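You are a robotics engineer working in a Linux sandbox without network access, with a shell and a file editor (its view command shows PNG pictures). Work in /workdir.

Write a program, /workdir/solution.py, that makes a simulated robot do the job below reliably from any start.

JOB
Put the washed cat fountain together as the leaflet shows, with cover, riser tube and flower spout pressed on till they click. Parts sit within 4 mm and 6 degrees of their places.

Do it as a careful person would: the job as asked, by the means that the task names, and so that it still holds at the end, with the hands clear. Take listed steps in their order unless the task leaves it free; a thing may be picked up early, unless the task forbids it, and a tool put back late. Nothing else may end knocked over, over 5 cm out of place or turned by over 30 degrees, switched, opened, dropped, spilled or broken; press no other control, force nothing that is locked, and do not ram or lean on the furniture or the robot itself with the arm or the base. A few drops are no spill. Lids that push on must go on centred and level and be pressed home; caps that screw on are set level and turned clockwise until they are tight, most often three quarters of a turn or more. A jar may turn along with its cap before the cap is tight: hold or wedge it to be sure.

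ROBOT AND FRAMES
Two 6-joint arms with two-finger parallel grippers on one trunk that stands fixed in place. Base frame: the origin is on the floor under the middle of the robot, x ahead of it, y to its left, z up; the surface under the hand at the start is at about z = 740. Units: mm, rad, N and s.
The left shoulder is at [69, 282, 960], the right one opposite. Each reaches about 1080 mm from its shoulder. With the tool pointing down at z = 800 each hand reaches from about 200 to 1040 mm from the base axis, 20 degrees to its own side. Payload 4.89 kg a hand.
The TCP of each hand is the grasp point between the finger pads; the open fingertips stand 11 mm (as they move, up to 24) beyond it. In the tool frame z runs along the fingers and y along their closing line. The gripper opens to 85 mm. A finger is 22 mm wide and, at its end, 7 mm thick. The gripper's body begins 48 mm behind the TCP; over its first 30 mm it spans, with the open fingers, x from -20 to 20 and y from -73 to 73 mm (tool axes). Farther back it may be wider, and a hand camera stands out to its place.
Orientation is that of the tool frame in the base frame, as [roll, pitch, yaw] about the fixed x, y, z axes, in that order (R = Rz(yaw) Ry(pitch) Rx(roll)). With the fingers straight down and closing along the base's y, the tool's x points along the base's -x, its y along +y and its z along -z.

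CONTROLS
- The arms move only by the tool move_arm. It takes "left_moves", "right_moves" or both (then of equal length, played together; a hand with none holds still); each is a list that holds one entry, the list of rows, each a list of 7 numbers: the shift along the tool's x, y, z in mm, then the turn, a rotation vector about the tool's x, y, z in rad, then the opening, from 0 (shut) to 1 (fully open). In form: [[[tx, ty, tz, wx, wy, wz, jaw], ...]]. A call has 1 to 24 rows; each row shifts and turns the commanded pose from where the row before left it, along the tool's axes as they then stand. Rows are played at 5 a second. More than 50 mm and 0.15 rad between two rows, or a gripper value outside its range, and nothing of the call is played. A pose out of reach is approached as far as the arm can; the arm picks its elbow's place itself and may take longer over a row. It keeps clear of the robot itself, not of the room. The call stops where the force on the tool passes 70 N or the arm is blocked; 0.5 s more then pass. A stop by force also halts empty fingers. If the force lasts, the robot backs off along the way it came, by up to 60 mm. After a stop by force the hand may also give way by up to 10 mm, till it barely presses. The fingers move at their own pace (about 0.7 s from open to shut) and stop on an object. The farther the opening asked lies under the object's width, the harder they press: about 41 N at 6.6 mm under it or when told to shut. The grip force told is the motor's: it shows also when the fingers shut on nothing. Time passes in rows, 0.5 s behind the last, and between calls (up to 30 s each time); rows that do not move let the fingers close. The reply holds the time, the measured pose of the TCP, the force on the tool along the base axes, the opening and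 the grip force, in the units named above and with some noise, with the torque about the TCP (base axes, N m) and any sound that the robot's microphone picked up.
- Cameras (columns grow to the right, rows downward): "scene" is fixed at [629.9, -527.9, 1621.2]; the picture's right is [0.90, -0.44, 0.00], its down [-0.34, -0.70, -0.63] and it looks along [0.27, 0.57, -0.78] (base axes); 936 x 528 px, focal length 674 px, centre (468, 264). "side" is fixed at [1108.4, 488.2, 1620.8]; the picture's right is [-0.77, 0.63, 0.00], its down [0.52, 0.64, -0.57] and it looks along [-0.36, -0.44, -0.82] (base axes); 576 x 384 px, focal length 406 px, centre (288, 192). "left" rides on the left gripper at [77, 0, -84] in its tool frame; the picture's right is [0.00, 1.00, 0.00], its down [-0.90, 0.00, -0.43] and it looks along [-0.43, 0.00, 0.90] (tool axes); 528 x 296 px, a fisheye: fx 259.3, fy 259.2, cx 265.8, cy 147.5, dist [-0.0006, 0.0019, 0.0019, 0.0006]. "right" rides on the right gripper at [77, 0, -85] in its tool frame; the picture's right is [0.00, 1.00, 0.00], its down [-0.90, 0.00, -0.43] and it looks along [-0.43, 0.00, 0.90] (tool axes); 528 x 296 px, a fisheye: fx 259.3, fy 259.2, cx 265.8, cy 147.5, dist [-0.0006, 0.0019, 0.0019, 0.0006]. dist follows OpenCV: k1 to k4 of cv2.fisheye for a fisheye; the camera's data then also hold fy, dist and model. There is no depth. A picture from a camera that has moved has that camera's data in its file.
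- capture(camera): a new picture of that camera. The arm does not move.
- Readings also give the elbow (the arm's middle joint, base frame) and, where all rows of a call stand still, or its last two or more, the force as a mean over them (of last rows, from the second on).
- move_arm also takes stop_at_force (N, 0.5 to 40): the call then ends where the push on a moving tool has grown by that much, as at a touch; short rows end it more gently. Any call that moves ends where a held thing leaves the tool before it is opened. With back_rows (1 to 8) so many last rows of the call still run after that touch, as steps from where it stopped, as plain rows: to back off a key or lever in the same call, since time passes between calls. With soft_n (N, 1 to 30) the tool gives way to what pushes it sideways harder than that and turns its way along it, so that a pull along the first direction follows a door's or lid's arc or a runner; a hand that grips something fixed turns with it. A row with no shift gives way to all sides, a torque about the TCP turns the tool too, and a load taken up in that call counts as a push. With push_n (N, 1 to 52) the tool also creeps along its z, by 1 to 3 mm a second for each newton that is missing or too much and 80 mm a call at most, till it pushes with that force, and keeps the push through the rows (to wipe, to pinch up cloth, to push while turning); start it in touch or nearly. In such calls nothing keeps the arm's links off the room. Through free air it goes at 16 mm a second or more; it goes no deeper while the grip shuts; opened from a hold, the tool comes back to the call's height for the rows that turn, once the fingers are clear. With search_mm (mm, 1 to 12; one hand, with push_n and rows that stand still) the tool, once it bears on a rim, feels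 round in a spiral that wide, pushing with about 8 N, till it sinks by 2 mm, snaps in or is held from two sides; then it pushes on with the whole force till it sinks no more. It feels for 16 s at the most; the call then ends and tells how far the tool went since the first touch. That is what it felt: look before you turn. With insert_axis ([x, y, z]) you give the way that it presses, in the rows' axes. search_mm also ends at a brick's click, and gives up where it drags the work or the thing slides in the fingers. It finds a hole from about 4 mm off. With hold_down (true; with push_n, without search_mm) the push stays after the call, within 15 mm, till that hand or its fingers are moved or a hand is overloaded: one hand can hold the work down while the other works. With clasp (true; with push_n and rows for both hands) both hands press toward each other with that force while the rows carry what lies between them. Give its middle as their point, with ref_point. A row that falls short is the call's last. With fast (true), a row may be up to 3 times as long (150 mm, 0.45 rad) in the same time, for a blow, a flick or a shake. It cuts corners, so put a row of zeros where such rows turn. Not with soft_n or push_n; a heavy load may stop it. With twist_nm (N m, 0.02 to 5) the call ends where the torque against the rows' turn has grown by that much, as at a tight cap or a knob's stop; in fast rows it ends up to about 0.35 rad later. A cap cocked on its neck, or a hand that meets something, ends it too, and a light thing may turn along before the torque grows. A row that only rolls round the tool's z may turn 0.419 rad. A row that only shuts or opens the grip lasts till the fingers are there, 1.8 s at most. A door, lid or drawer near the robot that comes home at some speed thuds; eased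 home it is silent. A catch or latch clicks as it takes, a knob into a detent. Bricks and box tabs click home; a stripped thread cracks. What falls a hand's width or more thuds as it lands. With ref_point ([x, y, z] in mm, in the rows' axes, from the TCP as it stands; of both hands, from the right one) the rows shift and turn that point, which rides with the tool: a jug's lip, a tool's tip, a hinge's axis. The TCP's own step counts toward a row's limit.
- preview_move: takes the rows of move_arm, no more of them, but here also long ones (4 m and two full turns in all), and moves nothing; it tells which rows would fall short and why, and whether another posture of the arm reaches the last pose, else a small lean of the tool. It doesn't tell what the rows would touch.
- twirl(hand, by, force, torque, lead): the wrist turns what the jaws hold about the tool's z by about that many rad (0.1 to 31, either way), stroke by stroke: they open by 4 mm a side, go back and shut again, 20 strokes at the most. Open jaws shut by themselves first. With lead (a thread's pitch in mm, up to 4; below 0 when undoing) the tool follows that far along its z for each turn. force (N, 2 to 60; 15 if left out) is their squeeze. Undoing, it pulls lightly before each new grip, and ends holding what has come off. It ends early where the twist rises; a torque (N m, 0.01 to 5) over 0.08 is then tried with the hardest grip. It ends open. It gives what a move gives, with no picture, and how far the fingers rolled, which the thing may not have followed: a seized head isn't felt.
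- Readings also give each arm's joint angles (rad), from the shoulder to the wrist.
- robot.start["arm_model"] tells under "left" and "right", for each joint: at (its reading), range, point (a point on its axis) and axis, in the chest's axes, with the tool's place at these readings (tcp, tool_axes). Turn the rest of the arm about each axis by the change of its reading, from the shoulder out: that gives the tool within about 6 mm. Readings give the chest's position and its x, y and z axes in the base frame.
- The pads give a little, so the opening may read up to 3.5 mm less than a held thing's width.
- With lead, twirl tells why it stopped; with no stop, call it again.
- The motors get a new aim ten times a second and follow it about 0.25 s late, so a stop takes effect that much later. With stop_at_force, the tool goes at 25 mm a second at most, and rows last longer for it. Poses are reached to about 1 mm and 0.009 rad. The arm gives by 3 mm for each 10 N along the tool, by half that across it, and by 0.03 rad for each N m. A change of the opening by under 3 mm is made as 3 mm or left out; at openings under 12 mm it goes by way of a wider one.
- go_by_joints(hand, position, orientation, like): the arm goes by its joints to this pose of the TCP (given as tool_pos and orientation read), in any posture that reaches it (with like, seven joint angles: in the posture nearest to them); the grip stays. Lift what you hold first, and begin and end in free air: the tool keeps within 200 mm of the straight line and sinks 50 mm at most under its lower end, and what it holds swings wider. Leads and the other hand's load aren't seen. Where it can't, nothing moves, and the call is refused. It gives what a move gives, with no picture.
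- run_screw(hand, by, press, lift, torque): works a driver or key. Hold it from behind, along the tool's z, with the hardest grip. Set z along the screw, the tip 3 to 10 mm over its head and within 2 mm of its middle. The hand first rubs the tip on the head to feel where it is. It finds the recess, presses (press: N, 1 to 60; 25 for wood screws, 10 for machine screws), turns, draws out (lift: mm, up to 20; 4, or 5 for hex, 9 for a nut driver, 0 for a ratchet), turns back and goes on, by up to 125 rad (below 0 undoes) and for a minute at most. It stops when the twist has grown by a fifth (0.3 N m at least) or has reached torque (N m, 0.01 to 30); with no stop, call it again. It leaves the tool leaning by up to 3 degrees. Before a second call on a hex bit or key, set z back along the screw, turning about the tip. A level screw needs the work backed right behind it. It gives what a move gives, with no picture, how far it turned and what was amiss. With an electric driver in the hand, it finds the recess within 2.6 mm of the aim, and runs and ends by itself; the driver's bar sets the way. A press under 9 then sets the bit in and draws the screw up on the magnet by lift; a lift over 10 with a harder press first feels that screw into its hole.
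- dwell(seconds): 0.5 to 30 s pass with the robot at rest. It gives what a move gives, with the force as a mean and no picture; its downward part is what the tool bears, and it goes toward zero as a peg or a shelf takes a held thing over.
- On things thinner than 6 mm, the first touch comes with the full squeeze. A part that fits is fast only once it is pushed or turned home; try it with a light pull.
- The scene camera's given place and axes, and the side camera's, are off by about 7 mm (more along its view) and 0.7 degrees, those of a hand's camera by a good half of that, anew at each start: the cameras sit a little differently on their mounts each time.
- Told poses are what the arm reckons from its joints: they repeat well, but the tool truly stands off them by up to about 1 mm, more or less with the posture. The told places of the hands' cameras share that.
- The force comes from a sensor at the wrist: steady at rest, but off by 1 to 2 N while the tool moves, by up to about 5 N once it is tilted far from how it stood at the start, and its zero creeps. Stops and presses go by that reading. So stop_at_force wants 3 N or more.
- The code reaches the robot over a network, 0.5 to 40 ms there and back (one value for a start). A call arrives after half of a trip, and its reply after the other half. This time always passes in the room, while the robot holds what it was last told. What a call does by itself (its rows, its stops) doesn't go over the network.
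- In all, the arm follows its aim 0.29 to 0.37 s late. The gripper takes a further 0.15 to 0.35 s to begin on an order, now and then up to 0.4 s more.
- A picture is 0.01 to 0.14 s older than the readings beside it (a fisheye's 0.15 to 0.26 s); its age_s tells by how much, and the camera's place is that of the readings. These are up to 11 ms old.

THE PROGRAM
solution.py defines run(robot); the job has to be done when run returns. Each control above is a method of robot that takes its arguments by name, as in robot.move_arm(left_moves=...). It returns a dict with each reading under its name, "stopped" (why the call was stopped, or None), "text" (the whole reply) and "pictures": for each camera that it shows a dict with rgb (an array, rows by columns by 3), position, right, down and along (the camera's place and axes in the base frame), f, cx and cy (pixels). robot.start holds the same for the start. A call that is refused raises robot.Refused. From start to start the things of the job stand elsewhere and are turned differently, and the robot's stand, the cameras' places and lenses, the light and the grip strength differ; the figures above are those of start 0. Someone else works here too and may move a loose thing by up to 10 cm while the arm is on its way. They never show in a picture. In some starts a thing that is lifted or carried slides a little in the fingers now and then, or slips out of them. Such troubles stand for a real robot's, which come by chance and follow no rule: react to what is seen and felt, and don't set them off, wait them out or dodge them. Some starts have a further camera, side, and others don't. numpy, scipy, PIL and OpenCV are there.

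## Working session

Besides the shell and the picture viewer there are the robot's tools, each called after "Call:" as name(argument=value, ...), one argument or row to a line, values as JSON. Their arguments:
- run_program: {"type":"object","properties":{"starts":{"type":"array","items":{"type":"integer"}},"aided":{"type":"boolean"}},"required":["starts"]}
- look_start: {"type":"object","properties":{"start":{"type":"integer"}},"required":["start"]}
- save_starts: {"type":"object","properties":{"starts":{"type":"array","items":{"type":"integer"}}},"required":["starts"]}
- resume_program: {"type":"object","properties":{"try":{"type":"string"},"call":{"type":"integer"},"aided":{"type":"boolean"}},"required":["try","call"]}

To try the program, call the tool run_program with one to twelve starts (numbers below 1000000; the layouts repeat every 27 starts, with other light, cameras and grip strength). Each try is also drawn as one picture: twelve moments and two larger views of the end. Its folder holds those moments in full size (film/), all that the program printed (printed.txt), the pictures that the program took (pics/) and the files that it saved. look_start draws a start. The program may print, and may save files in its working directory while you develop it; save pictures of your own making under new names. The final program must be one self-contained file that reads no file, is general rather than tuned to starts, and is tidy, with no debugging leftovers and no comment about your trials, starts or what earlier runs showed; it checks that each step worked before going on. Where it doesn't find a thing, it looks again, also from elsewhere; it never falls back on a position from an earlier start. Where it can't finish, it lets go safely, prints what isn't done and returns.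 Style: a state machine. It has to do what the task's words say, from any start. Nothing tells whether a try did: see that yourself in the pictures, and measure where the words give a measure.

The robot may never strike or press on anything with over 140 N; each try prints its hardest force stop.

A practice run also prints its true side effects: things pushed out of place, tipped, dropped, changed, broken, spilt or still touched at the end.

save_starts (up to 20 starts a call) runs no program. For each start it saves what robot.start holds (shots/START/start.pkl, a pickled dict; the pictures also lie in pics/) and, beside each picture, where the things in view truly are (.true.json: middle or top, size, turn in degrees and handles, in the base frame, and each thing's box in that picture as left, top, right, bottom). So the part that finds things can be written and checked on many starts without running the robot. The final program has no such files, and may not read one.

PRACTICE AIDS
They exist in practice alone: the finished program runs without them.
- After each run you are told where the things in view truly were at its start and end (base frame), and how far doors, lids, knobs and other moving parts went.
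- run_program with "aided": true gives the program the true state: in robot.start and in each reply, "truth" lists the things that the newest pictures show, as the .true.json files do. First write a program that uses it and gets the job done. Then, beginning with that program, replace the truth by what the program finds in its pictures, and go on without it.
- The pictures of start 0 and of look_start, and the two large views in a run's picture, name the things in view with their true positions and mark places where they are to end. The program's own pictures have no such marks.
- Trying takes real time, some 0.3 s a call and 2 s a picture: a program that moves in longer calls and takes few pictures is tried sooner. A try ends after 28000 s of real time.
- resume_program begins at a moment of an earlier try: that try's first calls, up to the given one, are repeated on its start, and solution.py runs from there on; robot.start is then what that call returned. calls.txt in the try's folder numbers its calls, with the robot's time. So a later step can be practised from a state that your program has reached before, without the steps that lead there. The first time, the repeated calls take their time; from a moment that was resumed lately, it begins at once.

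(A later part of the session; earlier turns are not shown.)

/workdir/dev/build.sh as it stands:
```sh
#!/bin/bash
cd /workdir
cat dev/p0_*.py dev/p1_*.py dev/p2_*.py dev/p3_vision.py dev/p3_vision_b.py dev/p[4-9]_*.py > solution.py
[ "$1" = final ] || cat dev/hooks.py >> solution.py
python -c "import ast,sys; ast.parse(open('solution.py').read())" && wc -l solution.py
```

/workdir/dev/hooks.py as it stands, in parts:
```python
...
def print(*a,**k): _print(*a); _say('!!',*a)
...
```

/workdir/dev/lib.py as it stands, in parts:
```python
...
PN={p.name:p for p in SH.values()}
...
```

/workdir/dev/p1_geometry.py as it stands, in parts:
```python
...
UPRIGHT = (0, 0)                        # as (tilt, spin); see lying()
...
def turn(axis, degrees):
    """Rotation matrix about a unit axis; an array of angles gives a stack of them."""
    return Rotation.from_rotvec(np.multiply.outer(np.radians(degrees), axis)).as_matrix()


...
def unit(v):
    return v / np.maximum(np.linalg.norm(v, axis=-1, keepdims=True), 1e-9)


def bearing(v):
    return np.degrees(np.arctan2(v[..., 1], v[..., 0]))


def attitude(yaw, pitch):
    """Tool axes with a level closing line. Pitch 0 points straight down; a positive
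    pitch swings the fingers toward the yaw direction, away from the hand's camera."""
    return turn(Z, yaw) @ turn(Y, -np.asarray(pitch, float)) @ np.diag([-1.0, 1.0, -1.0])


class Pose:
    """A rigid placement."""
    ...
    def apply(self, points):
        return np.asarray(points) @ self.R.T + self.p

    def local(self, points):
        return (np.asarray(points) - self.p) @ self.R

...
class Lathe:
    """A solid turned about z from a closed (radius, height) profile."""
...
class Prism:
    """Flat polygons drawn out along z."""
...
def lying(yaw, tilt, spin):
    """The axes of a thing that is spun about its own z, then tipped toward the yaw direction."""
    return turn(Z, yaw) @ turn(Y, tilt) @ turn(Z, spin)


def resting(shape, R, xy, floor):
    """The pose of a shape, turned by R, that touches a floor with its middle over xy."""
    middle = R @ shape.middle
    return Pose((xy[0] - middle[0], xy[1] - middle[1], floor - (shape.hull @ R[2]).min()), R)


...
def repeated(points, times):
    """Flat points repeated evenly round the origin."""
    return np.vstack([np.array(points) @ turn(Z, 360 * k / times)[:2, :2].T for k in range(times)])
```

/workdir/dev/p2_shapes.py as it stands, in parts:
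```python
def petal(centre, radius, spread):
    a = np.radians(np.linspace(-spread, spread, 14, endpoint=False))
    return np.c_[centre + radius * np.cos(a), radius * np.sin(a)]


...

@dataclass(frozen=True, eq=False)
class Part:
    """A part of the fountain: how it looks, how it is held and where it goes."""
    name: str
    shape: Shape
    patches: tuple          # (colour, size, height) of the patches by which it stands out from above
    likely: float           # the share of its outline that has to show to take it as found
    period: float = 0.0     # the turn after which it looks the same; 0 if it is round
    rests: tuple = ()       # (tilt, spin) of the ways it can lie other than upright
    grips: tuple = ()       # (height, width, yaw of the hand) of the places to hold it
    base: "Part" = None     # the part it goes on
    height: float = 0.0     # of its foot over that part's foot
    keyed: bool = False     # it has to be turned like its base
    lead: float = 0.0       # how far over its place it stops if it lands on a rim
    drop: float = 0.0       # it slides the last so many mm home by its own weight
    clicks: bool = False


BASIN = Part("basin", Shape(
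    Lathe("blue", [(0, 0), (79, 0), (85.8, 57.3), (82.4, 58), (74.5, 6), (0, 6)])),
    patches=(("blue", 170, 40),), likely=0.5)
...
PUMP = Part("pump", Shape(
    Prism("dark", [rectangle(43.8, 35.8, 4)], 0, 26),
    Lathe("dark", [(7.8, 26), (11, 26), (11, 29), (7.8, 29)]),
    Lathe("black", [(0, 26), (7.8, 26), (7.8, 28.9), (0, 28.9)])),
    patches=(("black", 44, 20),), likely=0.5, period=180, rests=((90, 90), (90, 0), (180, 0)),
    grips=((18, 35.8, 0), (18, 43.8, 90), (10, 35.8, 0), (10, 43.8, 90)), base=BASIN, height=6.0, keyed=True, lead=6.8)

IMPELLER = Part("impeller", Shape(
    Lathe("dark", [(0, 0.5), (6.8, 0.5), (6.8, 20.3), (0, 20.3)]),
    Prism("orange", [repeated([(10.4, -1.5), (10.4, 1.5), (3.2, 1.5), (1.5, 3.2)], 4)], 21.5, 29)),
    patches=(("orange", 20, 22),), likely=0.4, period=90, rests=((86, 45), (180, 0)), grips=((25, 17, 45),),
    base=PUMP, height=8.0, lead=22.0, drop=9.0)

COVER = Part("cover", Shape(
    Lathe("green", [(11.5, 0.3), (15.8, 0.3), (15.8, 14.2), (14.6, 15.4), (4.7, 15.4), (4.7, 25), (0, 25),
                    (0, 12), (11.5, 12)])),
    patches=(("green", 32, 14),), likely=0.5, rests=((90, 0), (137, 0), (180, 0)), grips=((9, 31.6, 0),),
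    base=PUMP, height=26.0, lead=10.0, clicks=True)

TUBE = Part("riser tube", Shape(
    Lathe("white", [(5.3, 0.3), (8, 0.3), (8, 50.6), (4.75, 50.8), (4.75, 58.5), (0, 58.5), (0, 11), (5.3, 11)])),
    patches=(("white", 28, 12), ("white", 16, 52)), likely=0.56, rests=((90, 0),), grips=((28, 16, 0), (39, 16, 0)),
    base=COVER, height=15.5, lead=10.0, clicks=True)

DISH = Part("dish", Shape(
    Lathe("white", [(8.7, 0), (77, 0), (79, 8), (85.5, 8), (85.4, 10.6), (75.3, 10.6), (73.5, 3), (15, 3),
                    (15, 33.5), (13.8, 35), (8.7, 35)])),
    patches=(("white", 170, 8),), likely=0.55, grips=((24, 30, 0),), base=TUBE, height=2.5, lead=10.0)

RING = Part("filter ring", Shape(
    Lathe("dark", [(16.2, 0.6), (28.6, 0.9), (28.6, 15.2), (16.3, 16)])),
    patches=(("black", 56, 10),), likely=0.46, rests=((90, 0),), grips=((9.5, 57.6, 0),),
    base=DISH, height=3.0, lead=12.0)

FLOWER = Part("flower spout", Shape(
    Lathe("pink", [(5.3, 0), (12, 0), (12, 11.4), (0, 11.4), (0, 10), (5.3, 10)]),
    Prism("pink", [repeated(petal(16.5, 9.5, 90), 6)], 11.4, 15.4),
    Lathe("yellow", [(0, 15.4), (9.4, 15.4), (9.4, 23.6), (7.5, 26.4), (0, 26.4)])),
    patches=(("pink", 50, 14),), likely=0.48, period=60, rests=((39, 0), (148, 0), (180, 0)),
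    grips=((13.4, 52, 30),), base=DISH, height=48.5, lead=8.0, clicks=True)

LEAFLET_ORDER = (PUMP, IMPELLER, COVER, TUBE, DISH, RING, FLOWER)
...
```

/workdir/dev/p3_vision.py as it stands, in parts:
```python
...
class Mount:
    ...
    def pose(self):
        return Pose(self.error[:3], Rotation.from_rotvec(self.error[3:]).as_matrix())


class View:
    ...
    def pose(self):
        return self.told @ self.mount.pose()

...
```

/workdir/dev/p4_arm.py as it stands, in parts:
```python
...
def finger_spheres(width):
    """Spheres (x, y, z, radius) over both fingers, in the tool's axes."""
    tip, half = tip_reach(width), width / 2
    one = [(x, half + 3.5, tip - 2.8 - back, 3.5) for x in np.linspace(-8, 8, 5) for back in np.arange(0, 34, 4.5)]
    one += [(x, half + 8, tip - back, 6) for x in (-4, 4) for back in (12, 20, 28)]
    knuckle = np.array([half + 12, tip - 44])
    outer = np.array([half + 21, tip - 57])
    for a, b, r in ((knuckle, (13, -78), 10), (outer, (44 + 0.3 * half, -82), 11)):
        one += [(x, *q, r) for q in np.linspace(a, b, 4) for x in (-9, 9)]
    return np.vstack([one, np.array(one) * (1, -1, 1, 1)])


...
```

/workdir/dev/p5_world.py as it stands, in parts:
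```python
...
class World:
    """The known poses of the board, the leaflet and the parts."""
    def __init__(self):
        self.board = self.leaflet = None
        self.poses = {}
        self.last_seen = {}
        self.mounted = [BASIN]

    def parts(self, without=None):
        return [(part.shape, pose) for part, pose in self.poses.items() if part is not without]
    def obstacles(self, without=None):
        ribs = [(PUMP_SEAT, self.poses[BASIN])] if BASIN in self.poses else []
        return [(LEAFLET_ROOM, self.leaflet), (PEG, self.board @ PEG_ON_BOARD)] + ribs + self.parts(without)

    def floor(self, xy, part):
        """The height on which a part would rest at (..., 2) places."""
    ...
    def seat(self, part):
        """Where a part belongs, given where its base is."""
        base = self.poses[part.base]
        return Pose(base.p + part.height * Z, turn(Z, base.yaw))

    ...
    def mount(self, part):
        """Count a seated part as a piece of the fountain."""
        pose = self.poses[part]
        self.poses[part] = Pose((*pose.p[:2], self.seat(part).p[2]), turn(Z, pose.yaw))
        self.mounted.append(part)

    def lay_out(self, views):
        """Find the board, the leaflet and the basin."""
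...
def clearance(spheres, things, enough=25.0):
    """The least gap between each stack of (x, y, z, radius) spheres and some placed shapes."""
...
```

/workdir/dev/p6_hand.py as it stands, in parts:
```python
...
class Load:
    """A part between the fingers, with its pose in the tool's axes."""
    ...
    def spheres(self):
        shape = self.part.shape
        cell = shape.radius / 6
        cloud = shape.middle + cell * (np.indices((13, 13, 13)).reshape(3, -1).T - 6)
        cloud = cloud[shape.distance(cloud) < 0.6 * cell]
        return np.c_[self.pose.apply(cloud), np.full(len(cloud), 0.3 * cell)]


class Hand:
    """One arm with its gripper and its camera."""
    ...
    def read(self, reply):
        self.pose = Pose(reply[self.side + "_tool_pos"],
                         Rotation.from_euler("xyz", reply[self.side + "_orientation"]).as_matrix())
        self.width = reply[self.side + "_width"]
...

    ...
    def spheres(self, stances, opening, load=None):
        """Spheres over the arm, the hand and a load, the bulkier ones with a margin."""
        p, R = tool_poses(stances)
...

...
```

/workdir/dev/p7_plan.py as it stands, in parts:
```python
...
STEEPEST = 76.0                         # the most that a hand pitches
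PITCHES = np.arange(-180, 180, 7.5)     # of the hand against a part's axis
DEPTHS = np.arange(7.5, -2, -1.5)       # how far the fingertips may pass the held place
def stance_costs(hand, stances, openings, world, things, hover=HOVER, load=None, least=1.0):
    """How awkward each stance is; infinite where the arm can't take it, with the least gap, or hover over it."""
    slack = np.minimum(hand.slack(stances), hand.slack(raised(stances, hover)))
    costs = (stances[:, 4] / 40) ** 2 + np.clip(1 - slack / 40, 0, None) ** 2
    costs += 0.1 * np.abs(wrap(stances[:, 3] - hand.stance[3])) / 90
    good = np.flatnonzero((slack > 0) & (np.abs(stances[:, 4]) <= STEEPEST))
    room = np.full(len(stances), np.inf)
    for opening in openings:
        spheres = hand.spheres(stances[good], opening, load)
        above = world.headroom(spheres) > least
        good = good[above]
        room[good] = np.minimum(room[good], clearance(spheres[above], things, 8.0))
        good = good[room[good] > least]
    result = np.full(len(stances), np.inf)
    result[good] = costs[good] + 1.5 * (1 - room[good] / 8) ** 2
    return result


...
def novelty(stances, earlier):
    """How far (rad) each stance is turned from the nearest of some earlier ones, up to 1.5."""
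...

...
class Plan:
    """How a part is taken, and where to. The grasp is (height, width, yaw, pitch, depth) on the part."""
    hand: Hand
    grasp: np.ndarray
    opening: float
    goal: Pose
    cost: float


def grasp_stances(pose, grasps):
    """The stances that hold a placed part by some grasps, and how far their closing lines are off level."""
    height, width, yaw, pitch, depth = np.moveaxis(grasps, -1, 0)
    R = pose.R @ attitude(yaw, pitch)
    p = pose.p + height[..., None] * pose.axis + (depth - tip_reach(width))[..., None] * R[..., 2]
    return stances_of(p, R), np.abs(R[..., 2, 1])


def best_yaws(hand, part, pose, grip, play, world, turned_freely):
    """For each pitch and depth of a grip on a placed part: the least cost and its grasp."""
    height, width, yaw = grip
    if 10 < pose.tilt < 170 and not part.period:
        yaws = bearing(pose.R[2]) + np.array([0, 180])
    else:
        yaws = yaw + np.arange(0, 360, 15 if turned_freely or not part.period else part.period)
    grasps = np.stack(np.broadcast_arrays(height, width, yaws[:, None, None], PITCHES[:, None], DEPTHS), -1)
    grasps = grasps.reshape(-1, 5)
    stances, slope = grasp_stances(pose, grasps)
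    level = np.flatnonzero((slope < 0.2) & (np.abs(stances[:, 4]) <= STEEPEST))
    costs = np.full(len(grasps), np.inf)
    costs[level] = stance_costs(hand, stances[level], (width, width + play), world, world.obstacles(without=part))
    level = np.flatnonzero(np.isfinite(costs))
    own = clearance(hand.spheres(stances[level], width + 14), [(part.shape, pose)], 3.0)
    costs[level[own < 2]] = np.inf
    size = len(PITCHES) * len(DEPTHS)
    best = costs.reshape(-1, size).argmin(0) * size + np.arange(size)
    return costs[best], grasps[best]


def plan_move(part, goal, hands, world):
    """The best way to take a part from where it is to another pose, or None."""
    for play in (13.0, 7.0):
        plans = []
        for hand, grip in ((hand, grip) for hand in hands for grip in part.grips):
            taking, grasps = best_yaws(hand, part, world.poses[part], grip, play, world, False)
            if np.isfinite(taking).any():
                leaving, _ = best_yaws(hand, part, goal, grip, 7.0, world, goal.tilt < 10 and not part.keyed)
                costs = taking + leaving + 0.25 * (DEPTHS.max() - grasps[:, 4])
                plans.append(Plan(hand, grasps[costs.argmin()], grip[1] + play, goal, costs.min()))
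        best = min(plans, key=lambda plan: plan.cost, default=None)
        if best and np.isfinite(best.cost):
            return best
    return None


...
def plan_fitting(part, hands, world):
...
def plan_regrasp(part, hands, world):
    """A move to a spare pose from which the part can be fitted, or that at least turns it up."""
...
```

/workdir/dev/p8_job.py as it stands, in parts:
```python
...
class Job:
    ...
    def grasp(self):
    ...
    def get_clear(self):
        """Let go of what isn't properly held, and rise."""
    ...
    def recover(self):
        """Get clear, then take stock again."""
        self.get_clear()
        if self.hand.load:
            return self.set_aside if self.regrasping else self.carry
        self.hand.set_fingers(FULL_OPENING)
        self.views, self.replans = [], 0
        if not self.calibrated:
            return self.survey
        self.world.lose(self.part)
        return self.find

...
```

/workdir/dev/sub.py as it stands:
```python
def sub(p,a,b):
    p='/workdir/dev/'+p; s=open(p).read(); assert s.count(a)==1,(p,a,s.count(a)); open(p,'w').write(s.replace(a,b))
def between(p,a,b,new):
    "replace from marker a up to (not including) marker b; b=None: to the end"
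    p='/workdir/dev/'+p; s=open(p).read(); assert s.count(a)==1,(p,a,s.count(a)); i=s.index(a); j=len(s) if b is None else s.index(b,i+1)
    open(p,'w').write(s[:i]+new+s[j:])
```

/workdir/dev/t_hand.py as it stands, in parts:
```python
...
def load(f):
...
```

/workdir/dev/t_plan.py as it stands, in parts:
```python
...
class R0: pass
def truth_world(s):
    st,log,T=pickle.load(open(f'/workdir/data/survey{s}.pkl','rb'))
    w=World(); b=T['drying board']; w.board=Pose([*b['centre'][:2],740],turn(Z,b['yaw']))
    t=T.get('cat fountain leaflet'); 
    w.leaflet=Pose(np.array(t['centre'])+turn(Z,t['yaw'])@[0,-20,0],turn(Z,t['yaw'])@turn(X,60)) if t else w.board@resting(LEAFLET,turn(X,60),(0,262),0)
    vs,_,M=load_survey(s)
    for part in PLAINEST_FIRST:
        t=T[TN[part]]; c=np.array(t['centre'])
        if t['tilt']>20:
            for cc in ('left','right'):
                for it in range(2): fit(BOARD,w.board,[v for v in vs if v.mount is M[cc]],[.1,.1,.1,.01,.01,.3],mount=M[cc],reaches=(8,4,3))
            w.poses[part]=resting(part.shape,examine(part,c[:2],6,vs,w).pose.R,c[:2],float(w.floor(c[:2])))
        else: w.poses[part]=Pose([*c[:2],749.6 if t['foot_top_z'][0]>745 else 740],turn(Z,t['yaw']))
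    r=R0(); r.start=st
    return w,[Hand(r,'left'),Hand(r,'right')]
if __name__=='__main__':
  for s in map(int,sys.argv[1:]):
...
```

```bash
cd /workdir/dev; cat > /tmp/e2.py <<'EOF'
exec(open('/workdir/dev/sub.py').read())
sub('p2_shapes.py','[(5.3, 0.3), (8, 0.3), (8, 50.6), (4.75, 50.8), (4.75, 58.5), (0, 58.5), (0, 11), (5.3, 11)]','[(5.3, 0), (8.1, 0), (8.1, 50), (5, 50), (5, 58.8), (0, 58.8), (0, 11), (5.3, 11)]')
sub('p2_shapes.py','''[(8.7, 0), (77, 0), (79, 8), (85.5, 8), (85.4, 10.6), (75.3, 10.6), (73.5, 3), (15, 3),
                    (15, 33.5), (13.8, 35), (8.7, 35)]''','''[(8.7, 0), (77, 0), (79, 8), (86, 8), (86, 10.9), (76, 10.9), (74.2, 3.2), (15, 3.2),
                    (15, 33.4), (13.8, 34.9), (8.7, 34.9)]''')
between('p2_shapes.py','    Lathe("pink", [(5.3, 0)','    patches=(("pink"','''    Lathe("pink", [(5.3, 0), (12, 0), (12, 11), (0, 11), (0, 10), (5.3, 10)]),
    Prism("pink", [repeated(petal(16.6, 9.9, 85), 6)], 11, 14.5),
    Lathe("yellow", [(0, 14.5), (10, 14.5), (10, 23.5), (7.7, 26), (0, 26)])),
''')
sub('p2_shapes.py','''@dataclass(frozen=True, eq=False)
class Part:''','''@dataclass(frozen=True)
class Grip:
    """A place to hold a part: on its axis, with the fingers closing across it (roll 0) or along it (90)."""
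    height: float
    width: float
    yaw: float = 0.0
    roll: float = 0.0


@dataclass(frozen=True, eq=False)
class Part:''')
sub('p2_shapes.py','    grips: tuple = ()       # (height, width, yaw of the hand) of the places to hold it\n','    grips: tuple = ()\n')
sub('p2_shapes.py','grips=((18, 35.8, 0), (18, 43.8, 90), (10, 35.8, 0), (10, 43.8, 90)), base=BASIN,','grips=(Grip(18, 35.8), Grip(18, 43.8, yaw=90), Grip(10, 35.8), Grip(10, 43.8, yaw=90)),\n    base=BASIN,')
sub('p2_shapes.py',''' grips=((25, 17, 45),),
    base=PUMP''','''
    grips=(Grip(25, 17, yaw=45),), base=PUMP''')
sub('p2_shapes.py',''' grips=((9, 31.6, 0),),
    base=PUMP''','''
    grips=(Grip(9, 31.6),), base=PUMP''')
sub('p2_shapes.py',''' grips=((28, 16, 0), (39, 16, 0)),
    base=COVER''','''
    grips=(Grip(28, 16), Grip(39, 16), Grip(29.4, 58.8, roll=90)), base=COVER''')
sub('p2_shapes.py','grips=((24, 30, 0),)','grips=(Grip(24, 30),)')
sub('p2_shapes.py',''' grips=((9.5, 57.6, 0),),
    base=DISH''','''
    grips=(Grip(9.5, 57.6),), base=DISH''')
sub('p2_shapes.py','grips=((13.4, 52, 30),)','grips=(Grip(13, 52, yaw=30),)')
sub('p7_plan.py','The grasp is (height, width, yaw, pitch, depth) on the part.','The grasp is (height, width, yaw, pitch, depth, roll) on the part.')
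sub('p7_plan.py','''    height, width, yaw, pitch, depth = np.moveaxis(grasps, -1, 0)
    R = pose.R @ attitude(yaw, pitch)
''','''    height, width, yaw, pitch, depth, roll = np.moveaxis(grasps, -1, 0)
    R = pose.R @ attitude(yaw, pitch) @ turn(Z, roll)
''')
between('p7_plan.py','    height, width, yaw = grip\n','    size = len(PITCHES)','''    if 10 < pose.tilt < 170 and not part.period:
        yaws = bearing(pose.R[2]) + np.array([0, 180])
    else:
        yaws = grip.yaw + np.arange(0, 360, 15 if turned_freely or not part.period else part.period)
    grid = np.broadcast_arrays(grip.height, grip.width, yaws[:, None, None], PITCHES[:, None], DEPTHS, grip.roll)
    grasps = np.stack(grid, -1).reshape(-1, len(grid))
    stances, slope = grasp_stances(pose, grasps)
    good = np.flatnonzero((slope < (0.1 if grip.roll else 0.2)) & (np.abs(stances[:, 4]) <= STEEPEST))
    costs = np.full(len(grasps), np.inf)
    costs[good] = stance_costs(hand, stances[good], (grip.width, grip.width + play), world, world.obstacles(part))
    good = np.flatnonzero(np.isfinite(costs))
    own = clearance(hand.spheres(stances[good], grip.width + 14), [(part.shape, pose)], 3.0)
    costs[good[own < 2]] = np.inf
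''')
sub('p7_plan.py','grip[1] + play','grip.width + play')
sub('p7_plan.py','''    good = np.flatnonzero((slack > 0)''','''    for other in world.trouble:
        costs += 3 * np.exp(-np.linalg.norm(stances[:, :3] - other[:3], axis=1) / 30 - 2 * novelty(stances, [other]))
    good = np.flatnonzero((slack > 0)''')
sub('p5_world.py','''        self.mounted = [BASIN]
''','''        self.mounted = [BASIN]
        self.trouble = []           # stances of a hand in which something went wrong
''')
sub('p5_world.py','''        self.mounted.append(part)
''','''        self.mounted.append(part)
        self.trouble.clear()
''')
sub('p8_job.py','''        self.get_clear()
        if self.hand.load:
            return''','''        self.world.trouble.append(self.hand.stance)
        self.get_clear()
        if self.hand.load:
            return''')
sub('p4_arm.py','(outer, (44 + 0.3 * half, -82), 11)','(outer, (44 + 0.3 * half, -82), 13)')
EOF
python /tmp/e2.py; ./build.sh
sed -i 's/float(w.floor(c\[:2\]))/float(w.floor(c[:2],part))/' t_plan.py
python - <<'EOF'
s=open('/workdir/dev/t_plan.py').read(); s=s[:s.index("if __name__")]
s+='''def describe(w,part,pl):
    st,_=grasp_stances(w.poses[part],pl.grasp); return '%s p%.0f d%.0f r%.0f c%.1f'%(pl.hand.side[0],st[4],pl.grasp[4],pl.grasp[5],pl.cost)
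def chainplan(w,part,hands,quiet=False):
    out=[]
    for k in range(4):
        pl=plan_fitting(part,hands,w)
        if pl: return '.' if quiet and not k and pl.cost<3 else part.name[:3]+' '+' > '.join(out+['fit '+describe(w,part,pl)])
        pl=plan_regrasp(part,hands,w)
        if not pl: break
        out.append(describe(w,part,pl)+' to %.0f'%pl.goal.tilt); w.poses[part]=pl.goal
    return part.name[:3]+' '+' > '.join(out+['NONE'])
if __name__=='__main__' and sys.argv[0].endswith('t_plan.py'):
  for s in map(int,sys.argv[1:]):
    w,hands=truth_world(s); out=[]; t0=time.time()
    for part in LEAFLET_ORDER:
        out.append(chainplan(w,part,hands,True)); w.poses[part]=w.seat(part); w.mount(part)
    print(s,' | '.join(out),'t%.0f'%(time.time()-t0),flush=True)
'''
open('/workdir/dev/t_plan.py','w').write(s)
open('/workdir/dev/t_flip.py','w').write('''exec(open('/workdir/dev/t_plan.py').read())
rng=np.random.default_rng(int(sys.argv[1]))
for s in map(int,sys.argv[1:]):
    w,hands=truth_world(s)
    for part in LEAFLET_ORDER:
        xy=w.poses[part].apply(part.shape.middle)[:2]
        for tilt,spin in part.rests:
            t0=time.time(); yaw=rng.uniform(-180,180)
            w.poses[part]=resting(part.shape,lying(yaw,tilt,spin),xy,float(w.floor(xy,part)))
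            print(s,(tilt,spin),'yaw %.0f'%yaw,chainplan(w,part,hands),'t%.0f'%(time.time()-t0),flush=True)
        w.poses[part]=w.seat(part); w.mount(part)
''')
EOF
(timeout 570 python t_flip.py 2 > /tmp/f1.txt 2>&1 & timeout 570 python t_plan.py 7 4 6 22 25 > /tmp/f2.txt 2>&1; wait); cat /tmp/f1.txt /tmp/f2.txt
```

```text
1757 solution.py
2 (90, 90) yaw -86 pum l p30 d8 r0 c3.0 to 0 > fit l p0 d8 r0 c0.7 t2
2 (90, 0) yaw -73 pum r p30 d8 r0 c4.2 to 0 > fit l p0 d8 r0 c0.7 t2
2 (180, 0) yaw 113 pum l p-52 d8 r0 c3.5 to 90 > fit l p52 d4 r0 c4.5 t6
2 (86, 45) yaw -147 imp fit r p34 d2 r0 c4.3 t1
2 (180, 0) yaw 36 imp NONE t42
2 (90, 0) yaw 82 cov NONE t0
2 (137, 0) yaw -112 cov NONE t0
2 (180, 0) yaw -160 cov l p-52 d8 r0 c3.4 to 90 > fit l p52 d2 r0 c5.1 t5
2 (90, 0) yaw -81 ris fit l p-30 d2 r0 c5.4 t1
2 (90, 0) yaw 57 fil r p-8 d8 r0 c0.3 to 90 > fit r p52 d2 r0 c5.0 t3
2 (39, 0) yaw 22 flo NONE t0
2 (148, 0) yaw -126 flo NONE t0
2 (180, 0) yaw -24 flo NONE t38
7 . | . | . | ris l p0 d6 r90 c0.6 to 90 > fit r p22 d3 r0 c4.4 | . | . | . t15
4 . | . | . | ris l p-0 d6 r0 c0.5 to 90 > fit r p22 d3 r0 c4.4 | . | . | . t14
6 . | imp fit l p34 d2 r0 c4.3 | cov fit r p22 d3 r0 c3.1 | ris l p-0 d6 r90 c0.5 to 90 > fit l p22 d3 r0 c4.4 | . | . | . t10
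22 . | . | . | ris r p-0 d6 r90 c0.5 to 90 > fit l p15 d3 r0 c5.9 | . | . | . t8
25 . | . | . | ris l p0 d6 r0 c0.7 to 90 > fit l p22 d3 r0 c4.4 | . | . | . t8
```

```bash
cd /workdir/dev; cat > /tmp/e3.py <<'EOF'
exec(open('/workdir/dev/sub.py').read())
sub('p7_plan.py','if 10 < pose.tilt < 170 and not part.period:','if 10 < pose.tilt < 170 and not (part.period or grip.roll):')
sub('p2_shapes.py','grips=(Grip(9, 31.6),)','grips=(Grip(9, 31.6), Grip(12.5, 25, roll=90))')
sub('p2_shapes.py','grips=(Grip(9.5, 57.6),)','grips=(Grip(9.5, 57.6), Grip(8, 16, roll=90))')
sub('p2_shapes.py','grips=(Grip(25, 17, yaw=45),)','grips=(Grip(25, 17, yaw=45), Grip(14.7, 29.4, yaw=45, roll=90))')
EOF
python /tmp/e3.py; ./build.sh
cat > t_worlds.py <<'EOF'
exec(open('/workdir/dev/t_plan.py').read())
out={}
for s in range(27):
    w,h=truth_world(s); out[s]=((w.board.p,w.board.R),(w.leaflet.p,w.leaflet.R),{p.name:(q.p,q.R) for p,q in w.poses.items()},{k:v for k,v in h[0].robot.start.items() if k!='pictures'})
pickle.dump(out,open('/workdir/data/worlds.pkl','wb'))
EOF
python t_worlds.py
cat > t_mc.py <<'EOF'
exec(open('/workdir/dev/t_plan.py').read())
W=pickle.load(open('/workdir/data/worlds.pkl','rb'))
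def case(seed,kinds):
    rng=np.random.default_rng(seed); s=rng.integers(27); b,l,ps,st=W[s]
    w=World(); w.board=Pose(*b); w.leaflet=Pose(*l); w.poses={PN[n]:Pose(*q) for n,q in ps.items()}
    r=R0(); r.start=st; hands=[Hand(r,'left'),Hand(r,'right')]
    part=kinds[rng.integers(len(kinds))]
    for p in LEAFLET_ORDER[:LEAFLET_ORDER.index(part)]: w.poses[p]=w.seat(p); w.mount(p)
    rests=(UPRIGHT,*part.rests) if part is PUMP else part.rests[:1] if part in (IMPELLER,TUBE) else [UPRIGHT]
    tilt,spin=rests[rng.integers(len(rests))]; xy0=w.poses[part].apply(part.shape.middle)[:2]
    while True:
        xy=xy0+rng.uniform(0,95)*unit(rng.normal(size=2)); yaw=rng.uniform(-180,180)
        P=resting(part.shape,lying(yaw,tilt,spin),xy,float(w.floor(xy,part)))
        sp=Load(part,P,0).spheres(); sp[:,3]=0
        if clearance(sp[None],w.obstacles(part))[0]>5 and (part is PUMP or np.linalg.norm(xy-w.poses[BASIN].p[:2])>86): break
    w.poses[part]=P
    return s,w,part,hands,xy,yaw,tilt
if sys.argv[0].endswith('t_mc.py'):
  kinds=[PUMP,PUMP,IMPELLER,TUBE,TUBE,COVER,RING,FLOWER,DISH]
  for seed in (range(int(sys.argv[1]),int(sys.argv[2])) if len(sys.argv)==3 else map(int,sys.argv[1:])):
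    s,w,part,hands,xy,yaw,tilt=case(seed,kinds); t0=time.time()
    d=np.linalg.norm(xy-w.poses[BASIN].p[:2]); lf=w.leaflet.local(np.r_[xy,755])
    print(seed,'s%d'%s,xy.round(),'tilt %d yaw %.0f basin %.0f leaf %.0f/%.0f'%(tilt,yaw,d,lf[0],lf[2]),chainplan(w,part,hands),'t%.0f'%(time.time()-t0),flush=True)
EOF
(timeout 480 python t_mc.py 0 200 > /tmp/f1.txt 2>&1 & timeout 480 python t_mc.py 200 400 > /tmp/f2.txt 2>&1; wait); cat /tmp/f1.txt /tmp/f2.txt | wc -l; cat /tmp/f1.txt /tmp/f2.txt | grep -i "NONE\|error"
```

```text
1757 solution.py
400
2 s22 [ 886. -373.] tilt 86 yaw 36 basin 370 leaf -372/213 imp NONE t1
12 s16 [856. 273.] tilt 86 yaw -54 basin 369 leaf -351/165 imp NONE t1
20 s24 [779. 376.] tilt 86 yaw -33 basin 315 leaf -356/201 imp NONE t1
24 s10 [686. 190.] tilt 86 yaw 23 basin 175 leaf -336/323 imp NONE t1
63 s12 [1056.  202.] tilt 0 yaw -115 basin 343 leaf -268/-2 cov NONE t0
90 s17 [675. 218.] tilt 90 yaw 71 basin 194 leaf -168/319 ris NONE t2
157 s1 [779. 362.] tilt 86 yaw -61 basin 435 leaf -370/222 imp NONE t1
356 s0 [751. 415.] tilt 86 yaw -34 basin 369 leaf -392/236 imp NONE t1
371 s25 [749. 320.] tilt 86 yaw 76 basin 284 leaf -245/318 imp NONE t1
382 s0 [791. 410.] tilt 86 yaw 7 basin 368 leaf -384/201 imp NONE t1
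396 s17 [669. 149.] tilt 90 yaw 45 basin 129 leaf -99/326 ris NONE t2
```

```bash
cd /workdir/dev; cat > t_events.py <<'EOF'
import pickle,glob,sys,numpy as np
np.set_printoptions(precision=0,suppress=True)
names=['fountain basin','fountain pump','pump impeller','impeller cover','riser tube','drinking dish','carbon filter ring','flower spout']
short=dict(zip(names,['basin','pump','impeller','cover','riser tube','dish','filter ring','flower spout']))
for f in sorted(sum((glob.glob(f'/workdir/runs/{r}_*/dbg.pkl') for r in sys.argv[1:]),[])):
    try: d=pickle.load(open(f,'rb'))
    except Exception as e: continue
    if not d['board']: continue
    bp,bR=d['board']; V=d['views']
    edge=lambda c:np.max(np.abs(((np.array(c)-bp)@bR)[:2])-(350,170))
    for n in names:
        first=None; last=None
        for v in V:
            if v['load'] and v['load'][0]==short[n]: break
            t=v['truth'].get(n)
            if t: first=first or t; last=t
        if first and np.linalg.norm(np.subtract(first['centre'],last['centre']))>6:
            print(f.split('/')[3],short[n],'moved %.0f'%np.linalg.norm(np.subtract(first['centre'],last['centre'])),'edge %.0f -> %.0f'%(edge(first['centre']),edge(last['centre'])),'z',first['centre'][2],last['centre'][2],'tilt',first['tilt'],last['tilt'])
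EOF
python t_events.py 012 013 014 015 016 017
```

```text
014_start6 pump moved 15 edge -51 -> -66 z 764.0 764.0 tilt 0 0
015_start3 dish moved 68 edge -100 -> -105 z 767.0 767.0 tilt 0 0
016_start2 pump moved 70 edge -69 -> -139 z 764.0 764.0 tilt 0 180
016_start6 riser tube moved 64 edge -84 -> -121 z 758.0 758.0 tilt 90 90
016_start7 pump moved 9 edge -85 -> -88 z 764.0 764.0 tilt 0 0
016_start7 riser tube moved 99 edge -85 -> -103 z 758.0 758.0 tilt 90 90
017_start11 dish moved 72 edge -62 -> -127 z 767.0 767.0 tilt 0 0
017_start12 dish moved 87 edge -81 -> -89 z 767.0 767.0 tilt 0 0
017_start5 pump moved 80 edge -42 -> -122 z 764.0 764.0 tilt 0 0
017_start6 dish moved 80 edge -87 -> -96 z 767.0 767.0 tilt 0 0
```

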